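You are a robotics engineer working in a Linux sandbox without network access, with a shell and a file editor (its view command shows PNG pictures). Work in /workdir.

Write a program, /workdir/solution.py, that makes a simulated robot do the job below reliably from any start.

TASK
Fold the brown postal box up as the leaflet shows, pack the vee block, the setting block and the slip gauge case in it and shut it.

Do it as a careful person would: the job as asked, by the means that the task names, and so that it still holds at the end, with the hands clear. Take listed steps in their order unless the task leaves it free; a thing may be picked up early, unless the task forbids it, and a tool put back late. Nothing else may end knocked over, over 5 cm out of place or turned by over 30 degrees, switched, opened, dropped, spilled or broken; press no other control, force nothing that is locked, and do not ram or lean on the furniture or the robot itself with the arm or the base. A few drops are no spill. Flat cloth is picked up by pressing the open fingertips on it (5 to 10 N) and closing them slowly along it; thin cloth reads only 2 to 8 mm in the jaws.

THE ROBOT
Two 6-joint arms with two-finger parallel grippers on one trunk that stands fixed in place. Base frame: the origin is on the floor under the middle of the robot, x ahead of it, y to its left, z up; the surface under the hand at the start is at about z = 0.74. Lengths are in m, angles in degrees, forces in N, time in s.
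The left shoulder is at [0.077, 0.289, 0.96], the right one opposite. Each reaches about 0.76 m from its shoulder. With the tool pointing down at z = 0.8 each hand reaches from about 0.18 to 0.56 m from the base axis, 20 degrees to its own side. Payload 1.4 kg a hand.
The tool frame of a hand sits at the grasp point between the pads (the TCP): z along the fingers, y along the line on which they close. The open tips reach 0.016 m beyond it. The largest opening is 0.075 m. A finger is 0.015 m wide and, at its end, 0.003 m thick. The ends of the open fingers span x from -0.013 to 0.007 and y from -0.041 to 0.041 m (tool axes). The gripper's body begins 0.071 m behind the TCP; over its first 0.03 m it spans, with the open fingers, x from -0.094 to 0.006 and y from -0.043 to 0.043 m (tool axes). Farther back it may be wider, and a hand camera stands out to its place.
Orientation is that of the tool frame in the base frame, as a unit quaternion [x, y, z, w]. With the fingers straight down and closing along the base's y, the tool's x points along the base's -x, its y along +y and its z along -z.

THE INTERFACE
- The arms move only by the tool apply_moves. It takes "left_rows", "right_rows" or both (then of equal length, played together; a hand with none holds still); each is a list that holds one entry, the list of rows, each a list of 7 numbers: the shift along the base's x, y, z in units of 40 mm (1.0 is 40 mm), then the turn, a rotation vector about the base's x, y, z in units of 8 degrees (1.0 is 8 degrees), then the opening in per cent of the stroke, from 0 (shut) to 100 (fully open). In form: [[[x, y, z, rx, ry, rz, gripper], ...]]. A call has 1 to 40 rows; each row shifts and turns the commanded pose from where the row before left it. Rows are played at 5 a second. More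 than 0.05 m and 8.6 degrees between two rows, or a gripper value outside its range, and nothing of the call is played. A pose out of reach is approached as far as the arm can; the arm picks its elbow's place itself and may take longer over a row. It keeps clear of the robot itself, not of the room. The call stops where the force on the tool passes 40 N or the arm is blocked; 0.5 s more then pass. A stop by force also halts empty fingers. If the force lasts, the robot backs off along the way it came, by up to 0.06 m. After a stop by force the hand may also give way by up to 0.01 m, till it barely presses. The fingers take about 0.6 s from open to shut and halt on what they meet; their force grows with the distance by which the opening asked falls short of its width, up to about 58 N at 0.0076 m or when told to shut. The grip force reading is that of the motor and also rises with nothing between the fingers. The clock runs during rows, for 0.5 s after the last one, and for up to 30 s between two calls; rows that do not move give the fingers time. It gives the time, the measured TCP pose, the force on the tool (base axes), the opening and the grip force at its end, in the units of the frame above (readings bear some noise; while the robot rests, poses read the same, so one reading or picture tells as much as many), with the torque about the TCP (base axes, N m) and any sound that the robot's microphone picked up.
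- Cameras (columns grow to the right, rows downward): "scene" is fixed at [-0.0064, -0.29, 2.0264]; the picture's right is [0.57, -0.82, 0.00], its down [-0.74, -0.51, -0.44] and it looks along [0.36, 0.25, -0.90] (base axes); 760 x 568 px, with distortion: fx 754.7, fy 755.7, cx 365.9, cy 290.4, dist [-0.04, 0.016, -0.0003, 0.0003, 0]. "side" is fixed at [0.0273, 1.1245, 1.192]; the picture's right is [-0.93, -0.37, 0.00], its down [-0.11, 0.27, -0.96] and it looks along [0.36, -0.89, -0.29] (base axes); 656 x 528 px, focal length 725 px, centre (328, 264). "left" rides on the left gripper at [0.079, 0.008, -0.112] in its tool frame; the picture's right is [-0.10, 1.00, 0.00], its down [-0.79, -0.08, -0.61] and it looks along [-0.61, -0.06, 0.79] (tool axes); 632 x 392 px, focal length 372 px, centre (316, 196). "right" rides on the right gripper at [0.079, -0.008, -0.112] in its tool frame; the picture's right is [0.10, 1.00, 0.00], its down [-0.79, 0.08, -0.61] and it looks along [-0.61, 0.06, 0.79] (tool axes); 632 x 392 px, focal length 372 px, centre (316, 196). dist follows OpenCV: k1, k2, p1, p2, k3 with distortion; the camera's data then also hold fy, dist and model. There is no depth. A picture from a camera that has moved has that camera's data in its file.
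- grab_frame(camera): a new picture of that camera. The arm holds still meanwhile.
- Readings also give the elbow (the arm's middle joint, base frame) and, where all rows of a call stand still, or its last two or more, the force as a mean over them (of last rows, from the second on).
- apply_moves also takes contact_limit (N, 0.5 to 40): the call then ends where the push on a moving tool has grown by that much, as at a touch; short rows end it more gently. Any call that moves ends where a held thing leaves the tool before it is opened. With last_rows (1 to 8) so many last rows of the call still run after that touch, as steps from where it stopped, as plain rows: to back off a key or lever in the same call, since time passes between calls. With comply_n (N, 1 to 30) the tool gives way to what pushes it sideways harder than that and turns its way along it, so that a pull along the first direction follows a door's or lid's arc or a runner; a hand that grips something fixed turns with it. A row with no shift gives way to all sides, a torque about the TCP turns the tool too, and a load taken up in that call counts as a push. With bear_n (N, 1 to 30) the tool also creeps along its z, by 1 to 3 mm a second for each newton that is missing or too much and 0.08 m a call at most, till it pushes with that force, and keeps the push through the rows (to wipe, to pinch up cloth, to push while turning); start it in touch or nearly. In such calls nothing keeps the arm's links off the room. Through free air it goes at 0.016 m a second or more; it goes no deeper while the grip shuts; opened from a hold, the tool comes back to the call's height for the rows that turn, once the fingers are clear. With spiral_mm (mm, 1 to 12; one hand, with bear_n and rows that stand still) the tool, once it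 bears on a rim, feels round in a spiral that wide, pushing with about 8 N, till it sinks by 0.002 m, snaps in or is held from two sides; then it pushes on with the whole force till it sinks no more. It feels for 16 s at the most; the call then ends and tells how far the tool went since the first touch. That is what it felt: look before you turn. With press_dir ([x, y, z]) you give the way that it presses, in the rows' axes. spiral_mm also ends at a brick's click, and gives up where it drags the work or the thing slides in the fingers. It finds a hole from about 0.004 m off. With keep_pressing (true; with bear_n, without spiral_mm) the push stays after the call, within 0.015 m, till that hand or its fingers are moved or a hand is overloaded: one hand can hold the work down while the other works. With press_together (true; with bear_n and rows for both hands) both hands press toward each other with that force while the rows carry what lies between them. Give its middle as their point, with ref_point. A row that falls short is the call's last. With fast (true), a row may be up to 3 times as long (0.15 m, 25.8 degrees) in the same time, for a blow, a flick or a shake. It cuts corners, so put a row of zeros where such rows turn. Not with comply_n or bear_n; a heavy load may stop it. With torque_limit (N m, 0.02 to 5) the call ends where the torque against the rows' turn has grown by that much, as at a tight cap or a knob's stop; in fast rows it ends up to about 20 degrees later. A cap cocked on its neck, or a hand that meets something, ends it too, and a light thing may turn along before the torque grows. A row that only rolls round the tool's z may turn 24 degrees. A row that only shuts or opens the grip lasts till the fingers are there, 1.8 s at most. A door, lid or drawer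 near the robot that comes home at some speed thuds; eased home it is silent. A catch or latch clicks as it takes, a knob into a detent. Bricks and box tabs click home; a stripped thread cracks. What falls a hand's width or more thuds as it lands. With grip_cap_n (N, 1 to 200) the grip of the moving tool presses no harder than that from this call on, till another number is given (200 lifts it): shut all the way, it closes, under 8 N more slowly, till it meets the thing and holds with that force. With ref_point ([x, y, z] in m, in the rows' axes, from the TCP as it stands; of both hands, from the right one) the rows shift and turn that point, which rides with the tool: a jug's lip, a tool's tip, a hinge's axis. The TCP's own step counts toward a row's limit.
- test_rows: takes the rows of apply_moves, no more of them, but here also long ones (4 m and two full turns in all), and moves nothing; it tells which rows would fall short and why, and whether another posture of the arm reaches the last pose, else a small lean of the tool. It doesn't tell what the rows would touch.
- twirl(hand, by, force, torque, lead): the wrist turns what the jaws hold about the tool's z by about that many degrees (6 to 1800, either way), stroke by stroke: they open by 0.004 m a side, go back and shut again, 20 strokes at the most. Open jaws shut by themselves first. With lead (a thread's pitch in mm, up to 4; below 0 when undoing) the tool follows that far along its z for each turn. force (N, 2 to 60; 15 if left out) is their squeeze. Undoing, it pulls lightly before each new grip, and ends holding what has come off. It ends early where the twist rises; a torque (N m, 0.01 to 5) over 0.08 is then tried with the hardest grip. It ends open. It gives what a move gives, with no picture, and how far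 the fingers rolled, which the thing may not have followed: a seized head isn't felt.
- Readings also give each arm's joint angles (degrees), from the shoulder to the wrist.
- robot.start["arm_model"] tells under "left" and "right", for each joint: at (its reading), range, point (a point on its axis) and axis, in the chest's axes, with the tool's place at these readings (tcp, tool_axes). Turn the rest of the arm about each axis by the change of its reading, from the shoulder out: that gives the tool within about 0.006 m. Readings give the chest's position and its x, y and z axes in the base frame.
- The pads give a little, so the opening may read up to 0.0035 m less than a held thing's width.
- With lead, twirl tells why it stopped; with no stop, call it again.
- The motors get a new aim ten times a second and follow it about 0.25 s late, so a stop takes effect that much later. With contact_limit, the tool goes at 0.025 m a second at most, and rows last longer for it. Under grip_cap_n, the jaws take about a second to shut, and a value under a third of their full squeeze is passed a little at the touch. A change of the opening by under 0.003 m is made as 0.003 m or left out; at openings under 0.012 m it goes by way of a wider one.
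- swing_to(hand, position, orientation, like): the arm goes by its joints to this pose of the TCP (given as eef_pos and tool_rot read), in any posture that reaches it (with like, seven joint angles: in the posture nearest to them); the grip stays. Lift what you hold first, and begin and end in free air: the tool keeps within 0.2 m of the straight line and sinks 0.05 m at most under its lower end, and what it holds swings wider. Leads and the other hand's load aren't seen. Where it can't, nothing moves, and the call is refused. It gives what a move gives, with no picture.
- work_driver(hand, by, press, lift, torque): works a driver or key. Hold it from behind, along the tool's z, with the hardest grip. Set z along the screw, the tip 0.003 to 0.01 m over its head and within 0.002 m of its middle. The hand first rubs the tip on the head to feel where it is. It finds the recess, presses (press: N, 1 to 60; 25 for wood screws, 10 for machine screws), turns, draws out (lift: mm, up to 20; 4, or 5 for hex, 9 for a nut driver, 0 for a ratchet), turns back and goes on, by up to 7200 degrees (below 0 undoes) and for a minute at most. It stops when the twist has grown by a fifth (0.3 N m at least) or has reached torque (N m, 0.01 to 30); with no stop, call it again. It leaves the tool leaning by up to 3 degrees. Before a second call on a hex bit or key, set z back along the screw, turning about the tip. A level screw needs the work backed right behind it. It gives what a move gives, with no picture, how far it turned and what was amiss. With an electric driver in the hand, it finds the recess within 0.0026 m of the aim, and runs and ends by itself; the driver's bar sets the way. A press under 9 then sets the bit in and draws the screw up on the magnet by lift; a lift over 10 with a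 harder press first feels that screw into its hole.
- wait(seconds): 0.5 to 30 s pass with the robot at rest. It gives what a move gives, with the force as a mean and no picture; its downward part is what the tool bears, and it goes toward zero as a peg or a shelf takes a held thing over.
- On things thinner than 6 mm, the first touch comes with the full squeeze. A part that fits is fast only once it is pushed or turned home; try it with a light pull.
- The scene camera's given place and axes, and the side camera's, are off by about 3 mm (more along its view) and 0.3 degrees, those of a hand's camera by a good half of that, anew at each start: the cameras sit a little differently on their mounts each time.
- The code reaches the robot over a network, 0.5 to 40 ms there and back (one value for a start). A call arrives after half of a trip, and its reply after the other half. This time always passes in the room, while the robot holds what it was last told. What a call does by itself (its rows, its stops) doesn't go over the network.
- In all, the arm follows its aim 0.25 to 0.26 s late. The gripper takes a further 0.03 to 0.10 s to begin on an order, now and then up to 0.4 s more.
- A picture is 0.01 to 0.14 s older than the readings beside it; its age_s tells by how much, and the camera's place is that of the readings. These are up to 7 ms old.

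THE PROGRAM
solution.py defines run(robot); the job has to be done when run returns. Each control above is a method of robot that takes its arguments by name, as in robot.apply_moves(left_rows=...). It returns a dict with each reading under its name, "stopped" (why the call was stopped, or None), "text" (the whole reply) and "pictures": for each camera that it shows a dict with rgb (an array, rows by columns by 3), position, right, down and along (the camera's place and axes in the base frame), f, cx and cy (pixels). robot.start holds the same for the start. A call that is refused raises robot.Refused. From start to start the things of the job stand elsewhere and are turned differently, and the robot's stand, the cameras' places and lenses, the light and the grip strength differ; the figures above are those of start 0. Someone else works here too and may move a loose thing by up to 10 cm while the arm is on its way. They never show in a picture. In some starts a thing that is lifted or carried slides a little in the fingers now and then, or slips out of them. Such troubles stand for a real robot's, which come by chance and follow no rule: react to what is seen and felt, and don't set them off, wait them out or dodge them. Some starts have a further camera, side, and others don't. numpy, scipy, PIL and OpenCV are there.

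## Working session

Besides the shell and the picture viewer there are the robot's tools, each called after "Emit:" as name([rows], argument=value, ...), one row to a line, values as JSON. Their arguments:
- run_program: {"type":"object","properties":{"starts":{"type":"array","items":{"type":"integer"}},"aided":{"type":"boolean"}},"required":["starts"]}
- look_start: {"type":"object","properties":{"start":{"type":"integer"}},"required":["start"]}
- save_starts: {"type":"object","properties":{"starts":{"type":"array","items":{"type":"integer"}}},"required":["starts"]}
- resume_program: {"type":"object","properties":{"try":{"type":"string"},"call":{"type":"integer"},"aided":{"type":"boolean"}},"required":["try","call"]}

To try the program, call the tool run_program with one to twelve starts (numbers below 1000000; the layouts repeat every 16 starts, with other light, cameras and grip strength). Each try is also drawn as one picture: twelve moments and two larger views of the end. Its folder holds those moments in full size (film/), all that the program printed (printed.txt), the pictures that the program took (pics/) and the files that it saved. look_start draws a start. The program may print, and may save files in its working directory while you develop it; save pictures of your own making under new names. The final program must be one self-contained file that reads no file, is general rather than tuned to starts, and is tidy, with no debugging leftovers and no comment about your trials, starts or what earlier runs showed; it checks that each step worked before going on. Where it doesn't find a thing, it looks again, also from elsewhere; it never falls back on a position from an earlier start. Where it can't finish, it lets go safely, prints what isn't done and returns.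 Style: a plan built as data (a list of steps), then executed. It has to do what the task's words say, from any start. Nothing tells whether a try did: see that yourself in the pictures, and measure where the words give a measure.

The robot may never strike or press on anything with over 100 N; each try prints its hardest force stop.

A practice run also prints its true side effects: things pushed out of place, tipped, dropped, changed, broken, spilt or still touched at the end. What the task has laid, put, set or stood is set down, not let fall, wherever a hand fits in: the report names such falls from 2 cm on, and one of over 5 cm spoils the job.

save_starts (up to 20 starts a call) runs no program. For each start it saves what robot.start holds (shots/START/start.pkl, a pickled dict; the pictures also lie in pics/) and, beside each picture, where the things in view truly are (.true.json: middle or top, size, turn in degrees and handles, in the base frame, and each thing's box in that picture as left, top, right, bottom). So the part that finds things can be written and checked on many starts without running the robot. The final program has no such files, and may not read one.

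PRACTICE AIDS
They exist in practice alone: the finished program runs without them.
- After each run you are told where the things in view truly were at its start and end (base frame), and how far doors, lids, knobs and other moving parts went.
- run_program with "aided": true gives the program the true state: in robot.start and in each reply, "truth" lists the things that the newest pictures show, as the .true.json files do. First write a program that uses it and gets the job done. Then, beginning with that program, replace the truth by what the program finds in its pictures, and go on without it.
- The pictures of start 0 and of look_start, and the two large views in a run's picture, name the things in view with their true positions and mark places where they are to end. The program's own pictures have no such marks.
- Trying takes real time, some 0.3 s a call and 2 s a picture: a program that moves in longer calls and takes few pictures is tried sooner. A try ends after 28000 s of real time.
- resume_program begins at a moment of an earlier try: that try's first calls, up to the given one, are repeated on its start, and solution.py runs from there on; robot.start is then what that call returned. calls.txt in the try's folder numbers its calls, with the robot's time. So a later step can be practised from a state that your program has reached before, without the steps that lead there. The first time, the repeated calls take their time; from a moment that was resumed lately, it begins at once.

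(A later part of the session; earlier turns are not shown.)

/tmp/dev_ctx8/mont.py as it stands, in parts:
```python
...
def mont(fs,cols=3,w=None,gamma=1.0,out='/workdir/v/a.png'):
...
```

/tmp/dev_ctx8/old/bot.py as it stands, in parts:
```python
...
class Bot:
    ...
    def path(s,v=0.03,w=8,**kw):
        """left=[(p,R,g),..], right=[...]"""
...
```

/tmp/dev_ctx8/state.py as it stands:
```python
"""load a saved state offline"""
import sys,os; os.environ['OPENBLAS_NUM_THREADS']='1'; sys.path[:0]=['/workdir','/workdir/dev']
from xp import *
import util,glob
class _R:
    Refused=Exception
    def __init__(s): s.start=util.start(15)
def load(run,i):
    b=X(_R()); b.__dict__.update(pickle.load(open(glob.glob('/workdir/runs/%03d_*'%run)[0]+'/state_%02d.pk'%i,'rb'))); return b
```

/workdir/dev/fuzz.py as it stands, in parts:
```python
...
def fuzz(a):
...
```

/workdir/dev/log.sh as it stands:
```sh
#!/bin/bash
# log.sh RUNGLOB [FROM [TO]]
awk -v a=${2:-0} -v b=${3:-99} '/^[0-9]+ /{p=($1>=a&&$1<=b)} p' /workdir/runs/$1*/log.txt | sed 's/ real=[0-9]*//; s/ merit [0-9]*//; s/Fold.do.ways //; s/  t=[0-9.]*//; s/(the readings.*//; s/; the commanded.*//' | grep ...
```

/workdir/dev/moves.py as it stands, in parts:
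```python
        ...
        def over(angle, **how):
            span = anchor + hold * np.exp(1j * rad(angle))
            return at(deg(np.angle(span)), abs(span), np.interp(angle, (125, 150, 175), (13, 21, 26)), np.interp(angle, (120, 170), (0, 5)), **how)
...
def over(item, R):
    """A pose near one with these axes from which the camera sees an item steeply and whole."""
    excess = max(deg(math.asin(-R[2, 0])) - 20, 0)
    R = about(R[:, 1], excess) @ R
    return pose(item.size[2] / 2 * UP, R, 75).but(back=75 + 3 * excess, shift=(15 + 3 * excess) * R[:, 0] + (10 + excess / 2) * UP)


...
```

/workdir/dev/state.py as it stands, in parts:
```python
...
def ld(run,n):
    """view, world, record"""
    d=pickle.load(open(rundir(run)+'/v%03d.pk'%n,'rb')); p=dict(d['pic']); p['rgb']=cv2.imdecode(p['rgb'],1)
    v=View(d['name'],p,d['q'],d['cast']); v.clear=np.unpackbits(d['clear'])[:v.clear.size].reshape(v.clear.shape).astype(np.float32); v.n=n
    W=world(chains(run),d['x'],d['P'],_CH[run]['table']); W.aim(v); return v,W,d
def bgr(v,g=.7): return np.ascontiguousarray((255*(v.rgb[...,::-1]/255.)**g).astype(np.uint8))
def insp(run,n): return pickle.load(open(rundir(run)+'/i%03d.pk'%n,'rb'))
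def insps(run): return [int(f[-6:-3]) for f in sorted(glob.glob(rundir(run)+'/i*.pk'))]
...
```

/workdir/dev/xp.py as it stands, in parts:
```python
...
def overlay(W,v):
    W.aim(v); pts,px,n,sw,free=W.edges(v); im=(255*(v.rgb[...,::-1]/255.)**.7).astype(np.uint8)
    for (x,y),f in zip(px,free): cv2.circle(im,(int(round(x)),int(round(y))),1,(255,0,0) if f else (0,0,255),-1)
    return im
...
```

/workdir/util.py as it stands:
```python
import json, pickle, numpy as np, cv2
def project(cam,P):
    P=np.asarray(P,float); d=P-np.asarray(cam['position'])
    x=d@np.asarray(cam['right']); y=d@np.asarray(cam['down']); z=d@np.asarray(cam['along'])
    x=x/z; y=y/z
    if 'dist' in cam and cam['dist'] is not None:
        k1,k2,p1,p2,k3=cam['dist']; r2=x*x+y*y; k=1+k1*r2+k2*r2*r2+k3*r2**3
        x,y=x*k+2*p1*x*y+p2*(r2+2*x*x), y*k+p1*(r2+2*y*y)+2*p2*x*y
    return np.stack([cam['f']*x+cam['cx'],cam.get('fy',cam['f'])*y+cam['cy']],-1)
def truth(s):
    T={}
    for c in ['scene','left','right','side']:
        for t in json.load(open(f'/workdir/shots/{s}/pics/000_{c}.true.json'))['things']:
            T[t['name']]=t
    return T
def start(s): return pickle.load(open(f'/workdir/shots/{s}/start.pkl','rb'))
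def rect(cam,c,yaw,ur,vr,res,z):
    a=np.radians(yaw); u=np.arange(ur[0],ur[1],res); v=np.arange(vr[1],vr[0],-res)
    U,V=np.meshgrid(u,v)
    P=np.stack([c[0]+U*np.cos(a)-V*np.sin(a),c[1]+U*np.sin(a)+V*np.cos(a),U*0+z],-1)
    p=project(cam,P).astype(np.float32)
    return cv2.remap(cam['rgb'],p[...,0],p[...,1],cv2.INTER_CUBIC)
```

Emit:
run_program(starts=[22,26,25,27,29,30,31,32], aided=true)

```text
start 22: the program ran to its end; ended at 1057 s after 472 calls; force stops 0; side effects: none; picture: runs/148_start22/film.png
truly, at the start (base frame, m): brown postal box middle [0.359, 0.158, 0.741], turned -47.0 degrees; vee block middle [0.534, 0.017, 0.752], turned -32.0 degrees; brown postal box inside top [0.36, 0.159, 0.743], turned -47.0 degrees; setting block middle [0.544, -0.197, 0.75], turned 86.0 degrees; slip gauge case middle [0.636, 0.139, 0.751], turned 136.0 degrees; brown postal box back wall middle [0.425, 0.22, 0.741], turned to -0.0 degrees (shut 90.0, open 0.0); brown postal box left back ear middle [0.357, 0.293, 0.741], turned to 0.0 degrees (shut 90.0, open 0.0); brown postal box left side middle [0.29, 0.232, 0.741], turned to 0.0 degrees (shut 90.0, open 0.0); brown postal box right front ear middle [0.36, 0.022, 0.741], turned to 0.0 degrees (shut 90.0, open 0.0); brown postal box lid middle [0.488, 0.278, 0.741], turned to 0.0 degrees (shut 90.0, open 0.0); brown postal box right back ear middle [0.493, 0.146, 0.741], turned to 0.0 degrees (shut 90.0, open 0.0); brown postal box left lid wing middle [0.428, 0.346, 0.741], turned to 0.0 degrees (shut 90.0, open 0.0); brown postal box right side middle [0.427, 0.084, 0.741], turned to 0.0 degrees (shut 90.0, open 0.0); brown postal box front wall middle [0.292, 0.096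, 0.741], turned to -0.0 degrees (shut 90.0, open 0.0); brown postal box left front ear middle [0.223, 0.169, 0.741], turned to 0.0 degrees (shut 90.0, open 0.0); brown postal box inner wall middle [0.26, 0.066, 0.741], turned to 0.0 degrees (shut 90.0, open 0.0)
truly, at the end (base frame, m): brown postal box middle [0.395, 0.089, 0.741], turned -14.0 degrees; vee block middle [0.422, 0.054, 0.755], turned -102.0 degrees; brown postal box inside top [0.395, 0.091, 0.743], turned -14.0 degrees; setting block middle [0.357, 0.068, 0.753], turned -14.0 degrees; slip gauge case middle [0.397, 0.132, 0.754], turned 165.0 degrees; brown postal box left back ear middle [0.353, 0.17, 0.76], turned to 90.0 degrees (shut 90.0, open 0.0); box leaflet middle [0.583, 0.497, 0.873], turned -49.0 degrees; brown postal box back wall middle [0.412, 0.16, 0.761], turned to 87.4 degrees (shut 90.0, open 0.0); brown postal box left lid wing middle [0.321, 0.112, 0.762], turned to 91.2 degrees (shut 90.0, open 0.0); brown postal box left side middle [0.315, 0.109, 0.761], turned to 89.6 degrees (shut 90.0, open 0.0); brown postal box lid middle [0.396, 0.096, 0.776], turned to 95.4 degrees (shut 90.0, open 0.0); brown postal box right back ear middle [0.469, 0.141, 0.76], turned to 90.0 degrees (shut 90.0, open 0.0); brown postal box wall top middle [0.378, 0.023, 0.779], turned to 90.4 degrees (shut 90.0, open 0.0); brown postal box front wall middle [0.377, 0.019, 0.761], turned to 89.2 degrees (shut 90.0, open 0.0); brown postal box left front ear middle [0.322, 0.037, 0.76], turned to 89.5 degrees (shut 90.0, open 0.0); brown postal box inner wall middle [0.379, 0.026, 0.761], turned to 88.5 degrees (shut 90.0, open 0.0)
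truly, parts that move: brown postal box back wall turns from 90 (shut) to 0 (open) degrees: -0 at the start, -0.1 to 90.7 on the way, 87.4 at the end; brown postal box left back ear turns from 90 (shut) to 0 (open) degrees: 0 at the start, -19.2 to 90.1 on the way, 90 at the end; brown postal box left side turns from 90 (shut) to 0 (open) degrees: 0 at the start, -0.1 to 142.3 on the way, 89.6 at the end; brown postal box right front ear turns from 90 (shut) to 0 (open) degrees: 0 at the start, -32.2 to 91.3 on the way, 89.5 at the end; brown postal box lid turns from 90 (shut) to 0 (open) degrees: 0 at the start, -0.7 to 95.4 on the way, 95.4 at the end; brown postal box right back ear turns from 90 (shut) to 0 (open) degrees: 0 at the start, -39.8 to 90 on the way, 90 at the end; brown postal box left lid wing turns from 90 (shut) to 0 (open) degrees: 0 at the start, 0 to 141.9 on the way, 91.2 at the end; brown postal box right side turns from 90 (shut) to 0 (open) degrees: 0 at the start, 0 to 147.3 on the way, 89.3 at the end
left: []

start 26: the program ran to its end; ended at 1805 s after 848 calls; force stops 0; side effects: none; picture: runs/148_start26/film.png
truly, at the start (base frame, m): brown postal box middle [0.454, 0.24, 0.741], turned -18.0 degrees; vee block middle [0.722, 0.026, 0.752], turned 140.0 degrees; brown postal box inside top [0.455, 0.242, 0.743], turned -18.0 degrees; setting block middle [0.466, -0.09, 0.75], turned 66.0 degrees; slip gauge case middle [0.558, 0.012, 0.751], turned 5.0 degrees; brown postal box left front ear middle [0.33, 0.184, 0.741], turned to 0.0 degrees (shut 90.0, open 0.0); brown postal box left side middle [0.358, 0.271, 0.741], turned to 0.0 degrees (shut 90.0, open 0.0); brown postal box front wall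 middle [0.426, 0.154, 0.741], turned to -0.0 degrees (shut 90.0, open 0.0); brown postal box wall top middle [0.419, 0.132, 0.741], turned to 0.0 degrees (shut 90.0, open 0.0); brown postal box inner wall middle [0.412, 0.112, 0.741], turned to 0.0 degrees (shut 90.0, open 0.0); brown postal box left back ear middle [0.387, 0.357, 0.741], turned to 0.0 degrees (shut 90.0, open 0.0); brown postal box back wall middle [0.482, 0.326, 0.741], turned to -0.0 degrees (shut 90.0, open 0.0); brown postal box right front ear middle [0.521, 0.122, 0.741], turned to 0.0 degrees (shut 90.0, open 0.0); brown postal box right side middle [0.55, 0.209, 0.741], turned to 0.0 degrees (shut 90.0, open 0.0); brown postal box left lid wing middle [0.423, 0.438, 0.741], turned to 0.0 degrees (shut 90.0, open 0.0); brown postal box right back ear middle [0.577, 0.295, 0.741], turned to 0.0 degrees (shut 90.0, open 0.0)
truly, at the end (base frame, m): brown postal box middle [0.342, 0.149, 0.746], turned -136.0 degrees; vee block middle [0.513, -0.16, 0.752], turned 107.0 degrees; brown postal box inside top [0.344, 0.147, 0.747], turned -136.0 degrees; setting block middle [0.483, -0.021, 0.753], turned 49.0 degrees; slip gauge case middle [0.582, -0.099, 0.751], turned 21.0 degrees; brown postal box left front ear middle [0.337, 0.237, 0.769], turned to 89.5 degrees (shut 90.0, open 0.0); brown postal box wall top middle [0.296, 0.196, 0.788], turned to 90.1 degrees (shut 90.0, open 0.0); brown postal box front wall middle [0.293, 0.199, 0.769], turned to 89.2 degrees (shut 90.0, open 0.0); brown postal box inner wall middle [0.298, 0.194, 0.769], turned to 88.8 degrees (shut 90.0, open 0.0); brown postal box left side middle [0.401, 0.205, 0.765], turned to 90.0 degrees (shut 90.0, open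 0.0); brown postal box right front ear middle [0.254, 0.157, 0.768], turned to 89.5 degrees (shut 90.0, open 0.0); brown postal box left back ear middle [0.436, 0.139, 0.76], turned to 82.3 degrees (shut 90.0, open 0.0); brown postal box right side middle [0.285, 0.091, 0.765], turned to 92.0 degrees (shut 90.0, open 0.0); brown postal box right lid wing middle [0.412, -0.033, 0.756], turned to 90.4 degrees (shut 90.0, open 0.0); brown postal box back wall middle [0.406, 0.084, 0.742], turned to 3.3 degrees (shut 90.0, open 0.0); brown postal box right back ear middle [0.352, 0.054, 0.759], turned to 75.8 degrees (shut 90.0, open 0.0)
truly, parts that move: brown postal box left front ear turns from 90 (shut) to 0 (open) degrees: 0 at the start, -38.9 to 90 on the way, 89.5 at the end; brown postal box left side turns from 90 (shut) to 0 (open) degrees: 0 at the start, 0 to 148.4 on the way, 90 at the end; brown postal box front wall turns from 90 (shut) to 0 (open) degrees: -0 at the start, -0.1 to 90.7 on the way, 89.2 at the end; brown postal box wall top turns from 90 (shut) to 0 (open) degrees: 0 at the start, 0 to 98 on the way, 90.1 at the end; brown postal box inner wall turns from 90 (shut) to 0 (open) degrees: 0 at the start, 0 to 112.4 on the way, 88.8 at the end; brown postal box left back ear turns from 90 (shut) to 0 (open) degrees: 0 at the start, -38.1 to 88.5 on the way, 82.3 at the end; brown postal box back wall turns from 90 (shut) to 0 (open) degrees: -0 at the start, -0.1 to 77 on the way, 3.3 at the end; brown postal box right front ear turns from 90 (shut) to 0 (open) degrees: 0 at the start, -30.3 to 90 on the way, 89.5 at the end
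left: []

start 25: the program ran to its end; ended at 1078 s after 487 calls; force stops 0; side effects: none; picture: runs/148_start25/film.png
truly, at the start (base frame, m): brown postal box middle [0.35, 0.055, 0.741], turned -30.0 degrees; vee block middle [0.491, -0.073, 0.752], turned 108.0 degrees; brown postal box inside top [0.351, 0.057, 0.743], turned -30.0 degrees; setting block middle [0.622, -0.153, 0.75], turned 74.0 degrees; slip gauge case middle [0.582, -0.021, 0.751], turned 125.0 degrees; brown postal box left side middle [0.263, 0.106, 0.741], turned to 0.0 degrees (shut 90.0, open 0.0); brown postal box left front ear middle [0.217, 0.027, 0.741], turned to -0.0 degrees (shut 90.0, open 0.0); brown postal box front wall middle [0.304, -0.023, 0.741], turned to -0.0 degrees (shut 90.0, open 0.0); brown postal box left back ear middle [0.308, 0.184, 0.741], turned to 0.0 degrees (shut 90.0, open 0.0); brown postal box wall top middle [0.293, -0.042, 0.741], turned to -0.0 degrees (shut 90.0, open 0.0); brown postal box inner wall middle [0.282, -0.061, 0.741], turned to -0.0 degrees (shut 90.0, open 0.0); brown postal box back wall middle [0.395, 0.134, 0.741], turned to -0.0 degrees (shut 90.0, open 0.0); brown postal box right side middle [0.437, 0.005, 0.741], turned to 0.0 degrees (shut 90.0, open 0.0); brown postal box right front ear middle [0.39, -0.074, 0.741], turned to 0.0 degrees (shut 90.0, open 0.0); brown postal box left lid wing middle [0.361, 0.256, 0.741], turned to 0.0 degrees (shut 90.0, open 0.0); brown postal box lid middle [0.439, 0.208, 0.741], turned to -0.0 degrees (shut 90.0, open 0.0)
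truly, at the end (base frame, m): brown postal box middle [0.394, 0.123, 0.741], turned 2.0 degrees; vee block middle [0.436, 0.099, 0.755], turned 92.0 degrees; brown postal box inside top [0.394, 0.125, 0.743], turned 2.0 degrees; setting block middle [0.362, 0.092, 0.753], turned 3.0 degrees; slip gauge case middle [0.384, 0.165, 0.754], turned -178.0 degrees; brown postal box left back ear middle [0.332, 0.189, 0.76], turned to 89.3 degrees (shut 90.0, open 0.0); brown postal box back wall middle [0.391, 0.196, 0.761], turned to 86.9 degrees (shut 90.0, open 0.0); brown postal box right back ear middle [0.451, 0.194, 0.76], turned to 89.3 degrees (shut 90.0, open 0.0); brown postal box lid middle [0.394, 0.13, 0.776], turned to 95.9 degrees (shut 90.0, open 0.0); brown postal box left lid wing middle [0.318, 0.125, 0.762], turned to 93.5 degrees (shut 90.0, open 0.0); brown postal box left side middle [0.313, 0.12, 0.761], turned to 90.2 degrees (shut 90.0, open 0.0); brown postal box right lid wing middle [0.47, 0.131, 0.762], turned to 93.4 degrees (shut 90.0, open 0.0); brown postal box right side middle [0.476, 0.126, 0.761], turned to 89.9 degrees (shut 90.0, open 0.0); brown postal box wall top middle [0.397, 0.055, 0.779], turned to 92.7 degrees (shut 90.0, open 0.0); brown postal box left front ear middle [0.339, 0.053, 0.76], turned to 89.5 degrees (shut 90.0, open 0.0); brown postal box lid flap middle [0.396, 0.063, 0.758], turned to 83.4 degrees (shut 90.0, open 0.0)
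truly, parts that move: brown postal box left side turns from 90 (shut) to 0 (open) degrees: 0 at the start, -0.9 to 148.6 on the way, 90.2 at the end; brown postal box left front ear turns from 90 (shut) to 0 (open) degrees: -0 at the start, -39 to 92.1 on the way, 89.5 at the end; brown postal box front wall turns from 90 (shut) to 0 (open) degrees: -0 at the start, -0.1 to 90.7 on the way, 89.2 at the end; brown postal box left back ear turns from 90 (shut) to 0 (open) degrees: 0 at the start, -38 to 90.1 on the way, 89.3 at the end; brown postal box wall top turns from 90 (shut) to 0 (open) degrees: -0 at the start, -0 to 97.8 on the way, 92.7 at the end; brown postal box inner wall turns from 90 (shut) to 0 (open) degrees: -0 at the start, -0 to 112.5 on the way, 86.2 at the end; brown postal box back wall turns from 90 (shut) to 0 (open) degrees: -0 at the start, -0.2 to 90.7 on the way, 86.9 at the end; brown postal box right side turns from 90 (shut) to 0 (open) degrees: 0 at the start, 0 to 150.4 on the way, 89.9 at the end
left: []

start 27: the program ran to its end; ended at 1490 s after 637 calls; force stops 0; side effects: none; picture: runs/148_start27/film.png
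truly, at the start (base frame, m): brown postal box middle [0.358, 0.062, 0.741], turned -75.0 degrees; vee block middle [0.449, -0.068, 0.752], turned 95.0 degrees; brown postal box inside top [0.36, 0.063, 0.743], turned -75.0 degrees; setting block middle [0.509, -0.147, 0.75], turned 166.0 degrees; slip gauge case middle [0.603, -0.093, 0.751], turned 35.0 degrees; brown postal box left side middle [0.332, 0.159, 0.741], turned to 0.0 degrees (shut 90.0, open 0.0); brown postal box left front ear middle [0.244, 0.135, 0.741], turned to 0.0 degrees (shut 90.0, open 0.0); brown postal box front wall middle [0.271, 0.038, 0.741], turned to -0.0 degrees (shut 90.0, open 0.0); brown postal box wall top middle [0.249, 0.033, 0.741], turned to 0.0 degrees (shut 90.0, open 0.0); brown postal box left back ear middle [0.419, 0.182, 0.741], turned to 0.0 degrees (shut 90.0, open 0.0); brown postal box inner wall middle [0.228, 0.027, 0.741], turned to 0.0 degrees (shut 90.0, open 0.0); brown postal box back wall middle [0.446, 0.086, 0.741], turned to -0.0 degrees (shut 90.0, open 0.0); brown postal box right front ear middle [0.296, -0.059, 0.741], turned to 0.0 degrees (shut 90.0, open 0.0); brown postal box right side middle [0.385, -0.035, 0.741], turned to 0.0 degrees (shut 90.0, open 0.0); brown postal box left lid wing middle [0.507, 0.197, 0.741], turned to 0.0 degrees (shut 90.0, open 0.0); brown postal box right back ear middle [0.471, -0.011, 0.741], turned to 0.0 degrees (shut 90.0, open 0.0)
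truly, at the end (base frame, m): brown postal box middle [0.397, 0.09, 0.741], turned -14.0 degrees; vee block middle [0.421, 0.069, 0.755], turned 68.0 degrees; brown postal box inside top [0.397, 0.092, 0.743], turned -14.0 degrees; setting block middle [0.347, 0.063, 0.753], turned 161.0 degrees; slip gauge case middle [0.406, 0.121, 0.754], turned -21.0 degrees; brown postal box left lid wing middle [0.338, 0.171, 0.835], turned to 87.1 degrees (shut 90.0, open 0.0); brown postal box lid flap middle [0.409, 0.135, 0.9], turned to 73.3 degrees (shut 90.0, open 0.0); brown postal box lid middle [0.417, 0.166, 0.836], turned to 52.9 degrees (shut 90.0, open 0.0); brown postal box left back ear middle [0.356, 0.172, 0.76], turned to 86.4 degrees (shut 90.0, open 0.0); brown postal box back wall middle [0.418, 0.171, 0.756], turned to 51.8 degrees (shut 90.0, open 0.0); brown postal box right lid wing middle [0.487, 0.133, 0.835], turned to 92.7 degrees (shut 90.0, open 0.0); brown postal box left side middle [0.318, 0.11, 0.761], turned to 89.9 degrees (shut 90.0, open 0.0); brown postal box right back ear middle [0.473, 0.143, 0.761], turned to 85.8 degrees (shut 90.0, open 0.0); brown postal box wall top middle [0.38, 0.024, 0.779], turned to 90.7 degrees (shut 90.0, open 0.0); brown postal box front wall middle [0.379, 0.02, 0.761], turned to 89.2 degrees (shut 90.0, open 0.0); brown postal box left front ear middle [0.324, 0.038, 0.76], turned to 89.5 degrees (shut 90.0, open 0.0)
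truly, parts that move: brown postal box left side turns from 90 (shut) to 0 (open) degrees: 0 at the start, 0 to 155.5 on the way, 89.9 at the end; brown postal box left front ear turns from 90 (shut) to 0 (open) degrees: 0 at the start, -61.3 to 91.4 on the way, 89.5 at the end; brown postal box front wall turns from 90 (shut) to 0 (open) degrees: -0 at the start, -0 to 90.7 on the way, 89.2 at the end; brown postal box wall top turns from 90 (shut) to 0 (open) degrees: 0 at the start, 0 to 98.1 on the way, 90.7 at the end; brown postal box left back ear turns from 90 (shut) to 0 (open) degrees: 0 at the start, -62.8 to 89.5 on the way, 86.4 at the end; brown postal box inner wall turns from 90 (shut) to 0 (open) degrees: 0 at the start, 0 to 110.7 on the way, 88.2 at the end; brown postal box back wall turns from 90 (shut) to 0 (open) degrees: -0 at the start, -0.2 to 90.7 on the way, 51.8 at the end; brown postal box right front ear turns from 90 (shut) to 0 (open) degrees: 0 at the start, -68.4 to 90.5 on the way, 89.5 at the end
left: ['shut the lid']

start 29: the program ran to its end; ended at 911 s after 382 calls; force stops 0; side effects: none; picture: runs/148_start29/film.png
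truly, at the start (base frame, m): brown postal box middle [0.387, 0.067, 0.741], turned -58.0 degrees; vee block middle [0.435, -0.087, 0.752], turned -70.0 degrees; brown postal box inside top [0.389, 0.067, 0.743], turned -58.0 degrees; setting block middle [0.521, -0.191, 0.75], turned 27.0 degrees; slip gauge case middle [0.309, -0.175, 0.751], turned -102.0 degrees; brown postal box right front ear middle [0.363, -0.067, 0.741], turned to 0.0 degrees (shut 90.0, open 0.0); brown postal box left side middle [0.334, 0.152, 0.741], turned to 0.0 degrees (shut 90.0, open 0.0); brown postal box left front ear middle [0.257, 0.103, 0.741], turned to 0.0 degrees (shut 90.0, open 0.0); brown postal box right side middle [0.441, -0.019, 0.741], turned to 0.0 degrees (shut 90.0, open 0.0); brown postal box inner wall middle [0.273, -0.005, 0.741], turned to 0.0 degrees (shut 90.0, open 0.0); brown postal box front wall middle [0.31, 0.019, 0.741], turned to -0.0 degrees (shut 90.0, open 0.0); brown postal box wall top middle [0.291, 0.007, 0.741], turned to 0.0 degrees (shut 90.0, open 0.0); brown postal box left back ear middle [0.411, 0.199, 0.741], turned to 0.0 degrees (shut 90.0, open 0.0); brown postal box back wall middle [0.465, 0.114, 0.741], turned to -0.0 degrees (shut 90.0, open 0.0); brown postal box right back ear middle [0.517, 0.029, 0.741], turned to 0.0 degrees (shut 90.0, open 0.0); brown postal box left lid wing middle [0.491, 0.238, 0.741], turned to 0.0 degrees (shut 90.0, open 0.0)
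truly, at the end (base frame, m): brown postal box middle [0.404, 0.067, 0.742], turned 24.0 degrees; vee block middle [0.413, -0.217, 0.752], turned -77.0 degrees; brown postal box inside top [0.403, 0.069, 0.743], turned 24.0 degrees; setting block middle [0.521, -0.191, 0.75], turned 27.0 degrees; slip gauge case middle [0.309, -0.175, 0.751], turned -102.0 degrees; brown postal box lid flap middle [0.298, 0.302, 0.741], turned to 0.0 degrees (shut 90.0, open 0.0); brown postal box right lid wing middle [0.414, 0.268, 0.742], turned to 0.0 degrees (shut 90.0, open 0.0); brown postal box lid middle [0.332, 0.228, 0.742], turned to 0.0 degrees (shut 90.0, open 0.0); brown postal box left lid wing middle [0.247, 0.193, 0.742], turned to 0.0 degrees (shut 90.0, open 0.0); brown postal box right back ear middle [0.431, 0.157, 0.762], turned to 82.8 degrees (shut 90.0, open 0.0); brown postal box back wall middle [0.367, 0.15, 0.742], turned to -0.0 degrees (shut 90.0, open 0.0); brown postal box left back ear middle [0.319, 0.106, 0.763], turned to 84.9 degrees (shut 90.0, open 0.0); brown postal box left front ear middle [0.378, -0.021, 0.763], turned to 87.4 degrees (shut 90.0, open 0.0); brown postal box inner wall middle [0.444, -0.021, 0.795], turned to 12.1 degrees (shut 90.0, open 0.0); brown postal box wall top middle [0.444, -0.022, 0.773], turned to 35.3 degrees (shut 90.0, open 0.0); brown postal box front wall middle [0.439, -0.01, 0.756], turned to 47.1 degrees (shut 90.0, open 0.0)
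truly, parts that move: brown postal box right front ear turns from 90 (shut) to 0 (open) degrees: 0 at the start, -26.7 to 116.8 on the way, 83.9 at the end; brown postal box left side turns from 90 (shut) to 0 (open) degrees: 0 at the start, 0 to 147.6 on the way, 83.9 at the end; brown postal box left front ear turns from 90 (shut) to 0 (open) degrees: 0 at the start, -34 to 107.1 on the way, 87.4 at the end; brown postal box right side turns from 90 (shut) to 0 (open) degrees: 0 at the start, 0 to 147.9 on the way, 84.1 at the end; brown postal box inner wall turns from 90 (shut) to 0 (open) degrees: 0 at the start, 0 to 29 on the way, 12.1 at the end; brown postal box front wall turns from 90 (shut) to 0 (open) degrees: -0 at the start, -0 to 92.2 on the way, 47.1 at the end; brown postal box wall top turns from 90 (shut) to 0 (open) degrees: 0 at the start, 0 to 62.7 on the way, 35.3 at the end; brown postal box left back ear turns from 90 (shut) to 0 (open) degrees: 0 at the start, -28.5 to 85.1 on the way, 84.9 at the end
left: ['bend its top over']

start 30: the program ran to its end; ended at 1094 s after 493 calls; force stops 0; side effects: none; picture: runs/148_start30/film.png
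truly, at the start (base frame, m): brown postal box middle [0.39, 0.076, 0.741], turned -26.0 degrees; vee block middle [0.65, -0.035, 0.752], turned -4.0 degrees; brown postal box inside top [0.391, 0.077, 0.743], turned -26.0 degrees; setting block middle [0.526, -0.017, 0.75], turned -84.0 degrees; slip gauge case middle [0.524, -0.2, 0.751], turned -46.0 degrees; brown postal box inner wall middle [0.331, -0.046, 0.741], turned to 0.0 degrees (shut 90.0, open 0.0); brown postal box wall top middle [0.34, -0.026, 0.741], turned to 0.0 degrees (shut 90.0, open 0.0); brown postal box left side middle [0.299, 0.12, 0.741], turned to 0.0 degrees (shut 90.0, open 0.0); brown postal box left back ear middle [0.339, 0.201, 0.741], turned to 0.0 degrees (shut 90.0, open 0.0); brown postal box front wall middle [0.35, -0.006, 0.741], turned to -0.0 degrees (shut 90.0, open 0.0); brown postal box right front ear middle [0.44, -0.051, 0.741], turned to 0.0 degrees (shut 90.0, open 0.0); brown postal box left front ear middle [0.259, 0.038, 0.741], turned to 0.0 degrees (shut 90.0, open 0.0); brown postal box back wall middle [0.43, 0.157, 0.741], turned to -0.0 degrees (shut 90.0, open 0.0); brown postal box left lid wing middle [0.387, 0.277, 0.741], turned to 0.0 degrees (shut 90.0, open 0.0); brown postal box lid middle [0.467, 0.234, 0.741], turned to 0.0 degrees (shut 90.0, open 0.0); brown postal box right side middle [0.48, 0.032, 0.741], turned to 0.0 degrees (shut 90.0, open 0.0)
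truly, at the end (base frame, m): brown postal box middle [0.398, 0.073, 0.741], turned -13.0 degrees; vee block middle [0.429, 0.044, 0.755], turned -11.0 degrees; brown postal box inside top [0.398, 0.075, 0.743], turned -13.0 degrees; setting block middle [0.358, 0.052, 0.753], turned 167.0 degrees; slip gauge case middle [0.41, 0.106, 0.754], turned -12.0 degrees; brown postal box left back ear middle [0.354, 0.153, 0.76], turned to 89.2 degrees (shut 90.0, open 0.0); brown postal box back wall middle [0.413, 0.144, 0.761], turned to 86.9 degrees (shut 90.0, open 0.0); brown postal box left lid wing middle [0.324, 0.095, 0.762], turned to 93.5 degrees (shut 90.0, open 0.0); brown postal box left side middle [0.318, 0.091, 0.761], turned to 89.6 degrees (shut 90.0, open 0.0); brown postal box right back ear middle [0.471, 0.127, 0.76], turned to 89.2 degrees (shut 90.0, open 0.0); brown postal box lid middle [0.399, 0.08, 0.776], turned to 95.9 degrees (shut 90.0, open 0.0); brown postal box wall top middle [0.383, 0.006, 0.779], turned to 92.6 degrees (shut 90.0, open 0.0); brown postal box front wall middle [0.382, 0.003, 0.761], turned to 89.2 degrees (shut 90.0, open 0.0); brown postal box left front ear middle [0.326, 0.019, 0.76], turned to 89.5 degrees (shut 90.0, open 0.0); brown postal box inner wall middle [0.383, 0.01, 0.76], turned to 86.3 degrees (shut 90.0, open 0.0); brown postal box lid flap middle [0.384, 0.015, 0.758], turned to 83.4 degrees (shut 90.0, open 0.0)
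truly, parts that move: brown postal box inner wall turns from 90 (shut) to 0 (open) degrees: 0 at the start, 0 to 112.8 on the way, 86.3 at the end; brown postal box wall top turns from 90 (shut) to 0 (open) degrees: 0 at the start, 0 to 98 on the way, 92.6 at the end; brown postal box left side turns from 90 (shut) to 0 (open) degrees: 0 at the start, -0.9 to 149.6 on the way, 89.6 at the end; brown postal box left back ear turns from 90 (shut) to 0 (open) degrees: 0 at the start, -32.5 to 90.1 on the way, 89.2 at the end; brown postal box front wall turns from 90 (shut) to 0 (open) degrees: -0 at the start, -0.1 to 90.7 on the way, 89.2 at the end; brown postal box right front ear turns from 90 (shut) to 0 (open) degrees: 0 at the start, -42.7 to 90 on the way, 89.5 at the end; brown postal box left front ear turns from 90 (shut) to 0 (open) degrees: 0 at the start, -34.8 to 91.6 on the way, 89.5 at the end; brown postal box back wall turns from 90 (shut) to 0 (open) degrees: -0 at the start, -0.2 to 90.7 on the way, 86.9 at the end
left: []

start 31: the program ran to its end; ended at 1099 s after 499 calls; force stops 0; side effects: none; picture: runs/148_start31/film.png
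truly, at the start (base frame, m): brown postal box middle [0.428, 0.008, 0.741], turned -45.0 degrees; vee block middle [0.608, -0.138, 0.752], turned -61.0 degrees; brown postal box inside top [0.429, 0.009, 0.743], turned -45.0 degrees; setting block middle [0.703, -0.279, 0.75], turned 60.0 degrees; slip gauge case middle [0.664, -0.053, 0.751], turned 60.0 degrees; brown postal box left front ear middle [0.292, 0.015, 0.741], turned to 0.0 degrees (shut 90.0, open 0.0); brown postal box left side middle [0.357, 0.08, 0.741], turned to 0.0 degrees (shut 90.0, open 0.0); brown postal box front wall middle [0.364, -0.056, 0.741], turned to -0.0 degrees (shut 90.0, open 0.0); brown postal box wall top middle [0.348, -0.071, 0.741], turned to -0.0 degrees (shut 90.0, open 0.0); brown postal box inner wall middle [0.332, -0.087, 0.741], turned to -0.0 degrees (shut 90.0, open 0.0); brown postal box left back ear middle [0.422, 0.143, 0.741], turned to 0.0 degrees (shut 90.0, open 0.0); brown postal box right front ear middle [0.434, -0.128, 0.741], turned to 0.0 degrees (shut 90.0, open 0.0); brown postal box back wall middle [0.493, 0.072, 0.741], turned to -0.0 degrees (shut 90.0, open 0.0); brown postal box right side middle [0.499, -0.063, 0.741], turned to 0.0 degrees (shut 90.0, open 0.0); brown postal box left lid wing middle [0.491, 0.199, 0.741], turned to 0.0 degrees (shut 90.0, open 0.0); brown postal box lid middle [0.554, 0.132, 0.741], turned to -0.0 degrees (shut 90.0, open 0.0)
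truly, at the end (base frame, m): brown postal box middle [0.458, 0.071, 0.741], turned -14.0 degrees; vee block middle [0.492, 0.038, 0.755], turned -102.0 degrees; brown postal box inside top [0.458, 0.073, 0.743], turned -14.0 degrees; setting block middle [0.421, 0.053, 0.753], turned -13.0 degrees; slip gauge case middle [0.468, 0.108, 0.754], turned -13.0 degrees; brown postal box left back ear middle [0.417, 0.152, 0.76], turned to 89.3 degrees (shut 90.0, open 0.0); brown postal box back wall middle [0.475, 0.141, 0.761], turned to 87.5 degrees (shut 90.0, open 0.0); brown postal box left lid wing middle [0.384, 0.094, 0.762], turned to 90.3 degrees (shut 90.0, open 0.0); brown postal box left side middle [0.379, 0.091, 0.761], turned to 90.9 degrees (shut 90.0, open 0.0); brown postal box wall top middle [0.441, 0.004, 0.779], turned to 91.1 degrees (shut 90.0, open 0.0); brown postal box lid middle [0.459, 0.077, 0.776], turned to 95.3 degrees (shut 90.0, open 0.0); brown postal box left front ear middle [0.385, 0.019, 0.76], turned to 89.5 degrees (shut 90.0, open 0.0); brown postal box front wall middle [0.44, 0.001, 0.761], turned to 89.2 degrees (shut 90.0, open 0.0); brown postal box right back ear middle [0.532, 0.123, 0.76], turned to 90.2 degrees (shut 90.0, open 0.0); brown postal box inner wall middle [0.442, 0.008, 0.761], turned to 87.8 degrees (shut 90.0, open 0.0); brown postal box lid flap middle [0.443, 0.012, 0.758], turned to 84.1 degrees (shut 90.0, open 0.0)
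truly, parts that move: brown postal box left front ear turns from 90 (shut) to 0 (open) degrees: 0 at the start, -37.3 to 91.5 on the way, 89.5 at the end; brown postal box left side turns from 90 (shut) to 0 (open) degrees: 0 at the start, 0 to 150.6 on the way, 90.9 at the end; brown postal box front wall turns from 90 (shut) to 0 (open) degrees: -0 at the start, -0 to 90.7 on the way, 89.2 at the end; brown postal box wall top turns from 90 (shut) to 0 (open) degrees: -0 at the start, -0 to 98.3 on the way, 91.1 at the end; brown postal box inner wall turns from 90 (shut) to 0 (open) degrees: -0 at the start, -0 to 112.9 on the way, 87.8 at the end; brown postal box left back ear turns from 90 (shut) to 0 (open) degrees: 0 at the start, -35.6 to 89.3 on the way, 89.3 at the end; brown postal box right front ear turns from 90 (shut) to 0 (open) degrees: 0 at the start, -70.4 to 90 on the way, 89.5 at the end; brown postal box back wall turns from 90 (shut) to 0 (open) degrees: -0 at the start, -0.1 to 90.7 on the way, 87.5 at the end
left: []

start 32: the program ran to its end; ended at 1135 s after 495 calls; force stops 0; side effects: none; picture: runs/148_start32/film.png
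truly, at the start (base frame, m): brown postal box middle [0.37, 0.101, 0.741], turned 39.0 degrees; vee block middle [0.513, -0.14, 0.752], turned -109.0 degrees; brown postal box inside top [0.369, 0.102, 0.743], turned 39.0 degrees; setting block middle [0.63, -0.214, 0.75], turned -19.0 degrees; slip gauge case middle [0.442, -0.224, 0.751], turned 87.0 degrees; brown postal box back wall middle [0.314, 0.171, 0.741], turned to -0.0 degrees (shut 90.0, open 0.0); brown postal box left side middle [0.292, 0.038, 0.741], turned to 0.0 degrees (shut 90.0, open 0.0); brown postal box left back ear middle [0.236, 0.108, 0.741], turned to 0.0 degrees (shut 90.0, open 0.0); brown postal box front wall middle [0.427, 0.03, 0.741], turned to -0.0 degrees (shut 90.0, open 0.0); brown postal box left front ear middle [0.349, -0.034, 0.741], turned to 0.0 degrees (shut 90.0, open 0.0); brown postal box right side middle [0.449, 0.163, 0.741], turned to 0.0 degrees (shut 90.0, open 0.0); brown postal box lid middle [0.26, 0.238, 0.741], turned to 0.0 degrees (shut 90.0, open 0.0); brown postal box right back ear middle [0.393, 0.233, 0.741], turned to 0.0 degrees (shut 90.0, open 0.0); brown postal box wall top middle [0.441, 0.012, 0.741], turned to 0.0 degrees (shut 90.0, open 0.0); brown postal box left lid wing middle [0.188, 0.183, 0.741], turned to 0.0 degrees (shut 90.0, open 0.0); brown postal box inner wall middle [0.455, -0.005, 0.741], turned to 0.0 degrees (shut 90.0, open 0.0)
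truly, at the end (base frame, m): brown postal box middle [0.392, 0.071, 0.741], turned -13.0 degrees; vee block middle [0.423, 0.038, 0.755], turned -100.0 degrees; brown postal box inside top [0.392, 0.072, 0.743], turned -13.0 degrees; setting block middle [0.354, 0.048, 0.753], turned -13.0 degrees; slip gauge case middle [0.393, 0.103, 0.754], turned -11.0 degrees; brown postal box left back ear middle [0.348, 0.151, 0.76], turned to 89.3 degrees (shut 90.0, open 0.0); brown postal box back wall middle [0.408, 0.141, 0.761], turned to 87.7 degrees (shut 90.0, open 0.0); brown postal box left lid wing middle [0.319, 0.092, 0.762], turned to 92.7 degrees (shut 90.0, open 0.0); brown postal box left side middle [0.312, 0.088, 0.761], turned to 89.6 degrees (shut 90.0, open 0.0); brown postal box right back ear middle [0.465, 0.124, 0.76], turned to 90.4 degrees (shut 90.0, open 0.0); brown postal box wall top middle [0.377, 0.004, 0.779], turned to 92.4 degrees (shut 90.0, open 0.0); brown postal box lid middle [0.393, 0.077, 0.776], turned to 95.2 degrees (shut 90.0, open 0.0); brown postal box front wall middle [0.376, 0.001, 0.761], turned to 89.2 degrees (shut 90.0, open 0.0); brown postal box left front ear middle [0.32, 0.017, 0.76], turned to 89.5 degrees (shut 90.0, open 0.0); brown postal box inner wall middle [0.378, 0.008, 0.76], turned to 86.5 degrees (shut 90.0, open 0.0); brown postal box lid flap middle [0.379, 0.012, 0.758], turned to 84.3 degrees (shut 90.0, open 0.0)
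truly, parts that move: brown postal box back wall turns from 90 (shut) to 0 (open) degrees: -0 at the start, -0.3 to 90.7 on the way, 87.7 at the end; brown postal box left side turns from 90 (shut) to 0 (open) degrees: 0 at the start, -0.7 to 153.8 on the way, 89.6 at the end; brown postal box left back ear turns from 90 (shut) to 0 (open) degrees: 0 at the start, -55 to 90.1 on the way, 89.3 at the end; brown postal box front wall turns from 90 (shut) to 0 (open) degrees: -0 at the start, -0 to 91.3 on the way, 89.2 at the end; brown postal box left front ear turns from 90 (shut) to 0 (open) degrees: 0 at the start, -53.1 to 101 on the way, 89.5 at the end; brown postal box right side turns from 90 (shut) to 0 (open) degrees: 0 at the start, 0 to 145.3 on the way, 89.2 at the end; brown postal box lid turns from 90 (shut) to 0 (open) degrees: 0 at the start, -0.6 to 95.2 on the way, 95.2 at the end; brown postal box right back ear turns from 90 (shut) to 0 (open) degrees: 0 at the start, -34.4 to 90.4 on the way, 90.4 at the end
left: []
```

```bash
cd /workdir
dev/log.sh 148_start26 | grep -v "sight v\|click" | awk '/^[0-9]+ /{n=$1} n>=18' | cut -c1-130 | head -75
```

```text
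18 bend the back up call=352
  left room 18 (joints) #124 (407,66,24)
    => i116 box(3,0,0) bk=16 peak 10
19 raise the back and the lid call=360
  left room 17 (joints 26) #68 (409,67,24)
    => i120 box(0,0,-0) bk=40 lid=2 peak 20
20 turn the wing- in call=375
  left room 6 (joints 6) #77 (410,67,24)
    => i124 box(0,0,-0) fl=-3 w-=70 peak 19
21 turn the wing+ in call=389
  left room 17 (joints 17) #57 (409,67,24)
    => i128 box(0,2,0) w+=71 peak 18
22 turn the flap in call=403
  left room 16 (joints) #289 (409,69,24)
    => i132 box(11,27,0) bk=35 fl=59 peak 5
23 crease the wing- call=412
  left room 14 (chest) #5 (408,98,24)
    => i136 box(-2,0,-0) w-=95 peak 18
24 crease the wing+ call=424
  left room 9 (joints) #24 (407,97,24)
    => i140 box(-1,0,0) w+=94 peak 20
25 pack the vee block call=436
  move_box.by_grip left room 31 (box) #14 (406,96,24)
    => i145 box(2,-3,1) peak 8
  shifts.by_push left vee block room 3 (joints) #93 (461,67,-13)
     (210,110) (733,27,53) -> (721,-64,257)
25 pack the vee block call=454
  shifts.by_push right vee block room 2 (joints) #71 (461,67,-13)
     (210,35) (724,-62,78) -> (732,-101,258)
25 pack the vee block call=463
  shifts.by_push right vee block room 11 (joints) #115 (461,67,-13)
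     (30,35) (736,-97,79) -> (733,-82,268)
25 pack the vee block call=475
pack the vee block: the vee block is out of reach
    => i159 box(0,0,-0) peak 14
25 pack the vee block call=479
  shifts.by_push right vee block room 14 (joints) #115 (461,67,-13)
     (15,35) (738,-78,89) -> (730,-62,-81)
25 pack the vee block call=488
  shifts.by_push right vee block room 4 (joints) #115 (461,67,-13)
     (15,35) (733,-58,99) -> (725,-44,-74)
25 pack the vee block call=497
  shifts.by_push left vee block room 3 (joints) #17 (461,67,-13)
     (165,35) (738,-37,106) -> (719,-63,-84)
25 pack the vee block call=506
  shifts.by_push right vee block room 4 (joints) #109 (461,67,-13)
     (15,110) (721,-57,96) -> (686,14,-47)
25 pack the vee block call=515
  shifts.by_push left vee block room 6 (joints) #35 (461,67,-13)
     (90,35) (686,11,132) -> (658,-13,-49)
25 pack the vee block call=525
  shifts.by_grip right vee block room 12 (joints) #190 (461,67,-13)
      (664,-9,132) -> (453,-114,-65)
25 pack the vee block call=549
  Pack.do.ways left vee block room 16 (fingers) #102 (461,67,-13)
    => i182 box(-89,6,-51) peak 14 | err fr-36 w--149
25 pack the vee block call=576
  Pack.do.ways left vee block room 4 (joints) #29 (376,93,-64)
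    => i191 box(146,-37,28) be+=63 bk=3 peak 12 | err be++31 fr-36 bk+19 w--132
25 pack the vee block call=600
  Pack.do.ways right vee block room 7 (fingers) #40 (407,-54,-36)
    => i200 box(1,0,0) be+=66 peak 9 | err fr-37 bk+16 w--132
    lies at (30,-32,-178) v206
25 pack the vee block call=624
    lies at (30,-32,-178) v207
  Pack.do.ways right vee block room 29 (box) #90 (408,-55,-35)
    lies at (35,-29,1) v208
    => i209 box(0,0,-0) peak 8 | err fr-37 bk+16 w--131
    lies at (33,-29,179) v215
26 pack the setting block call=646
  Pack.do.ways right setting block room 28 (box) #14 (408,-54,-35)
    => i218 box(1,1,0) peak 11 | err fr-38 bk+16 w--131
    lies at (-37,-34,-0) v224
27 pack the slip gauge case call=667
  Pack.do.ways right slip gauge case room 21 (joints) #24 (409,-55,-35)
```

```bash
cd /workdir && dev/log.sh 148_start26 27 28 | grep -v "click" | cut -c1-150 | head -50; cat > /tmp/t1.py <<'E'
import sys,time; sys.path.insert(0,'dev')
from state import *
ims=[]
run=(148,26)
print(insps(run)[-12:])
for n in [181]+insps(run)[-11:]:
    v,W,d=ld(run,n)
    if v.name=='scene':
        I=insp(run,n); W.x[:17]=I['est']; im=overlay(W,v)[120:540,120:680]
    else: im=bgr(v)
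    im=cv2.resize(im,(420,315)); cv2.putText(im,str(n),(5,20),0,.7,(255,255,255)); ims.append(im)
mont(ims,4)
E
python3 /tmp/t1.py
```

```text
27 pack the slip gauge case call=667
  Pack.do.ways right slip gauge case room 21 (joints) #24 (409,-55,-35)
    sight v226 corr (7,3,1)
    => i227 box(2,1,1) peak 12 | err fr-38 bk+16 w--131
    lies at (-7,32,-0) v233
28 shut the lid call=689
  move_box.by_grip left room 31 (joints) #14 (411,-56,-34)
    => i236 box(12,-12,-3) w+=88 peak 7 | err s++14 fr-34 fl+40 w--131
  left room 20 (joints) #10 (409,96,-17)
    sight v242 corr (5,-9,1)
    => i243 box(-6,-122,-6) be+=76 bk=18 lid=42 w+=83 peak 7 | err fr-33 bk+36 lid-27 fl+22 w--124
28 shut the lid call=781
  move_box.by_grip left room 9 (joints) #152 (399,76,37)
shut the lid: the box has been moved
    => i296 box(42,129,-98) s+=92 bk=3 lid=0 peak 20 | err fr-55 bk+86 lid+82 fl+29
28 shut the lid call=792
  shifts.by_push right setting block room 15 (slip gauge case) #83 (355,204,-61)
    sight v303 corr (10,2,-1)
     (300,110) (412,30,26) -> (488,-18,45)
  shifts.by_grip right vee block room 6 (slip gauge case) #61 (355,204,-61)
    sight v306 corr (8,4,0)
      (509,44,46) -> (513,-160,197)
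  shifts.by_grip right slip gauge case room 30 (box) #37 (355,204,-61)
    sight v309 corr (10,4,1)
      (445,58,46) -> (582,-99,21)
  move_box.by_grip left room 22 (joints) #98 (355,204,-61)
shut the lid: the box has been moved
LEFT [] t=1802
[218, 227, 236, 243, 251, 259, 267, 275, 282, 288, 296, 313]
```

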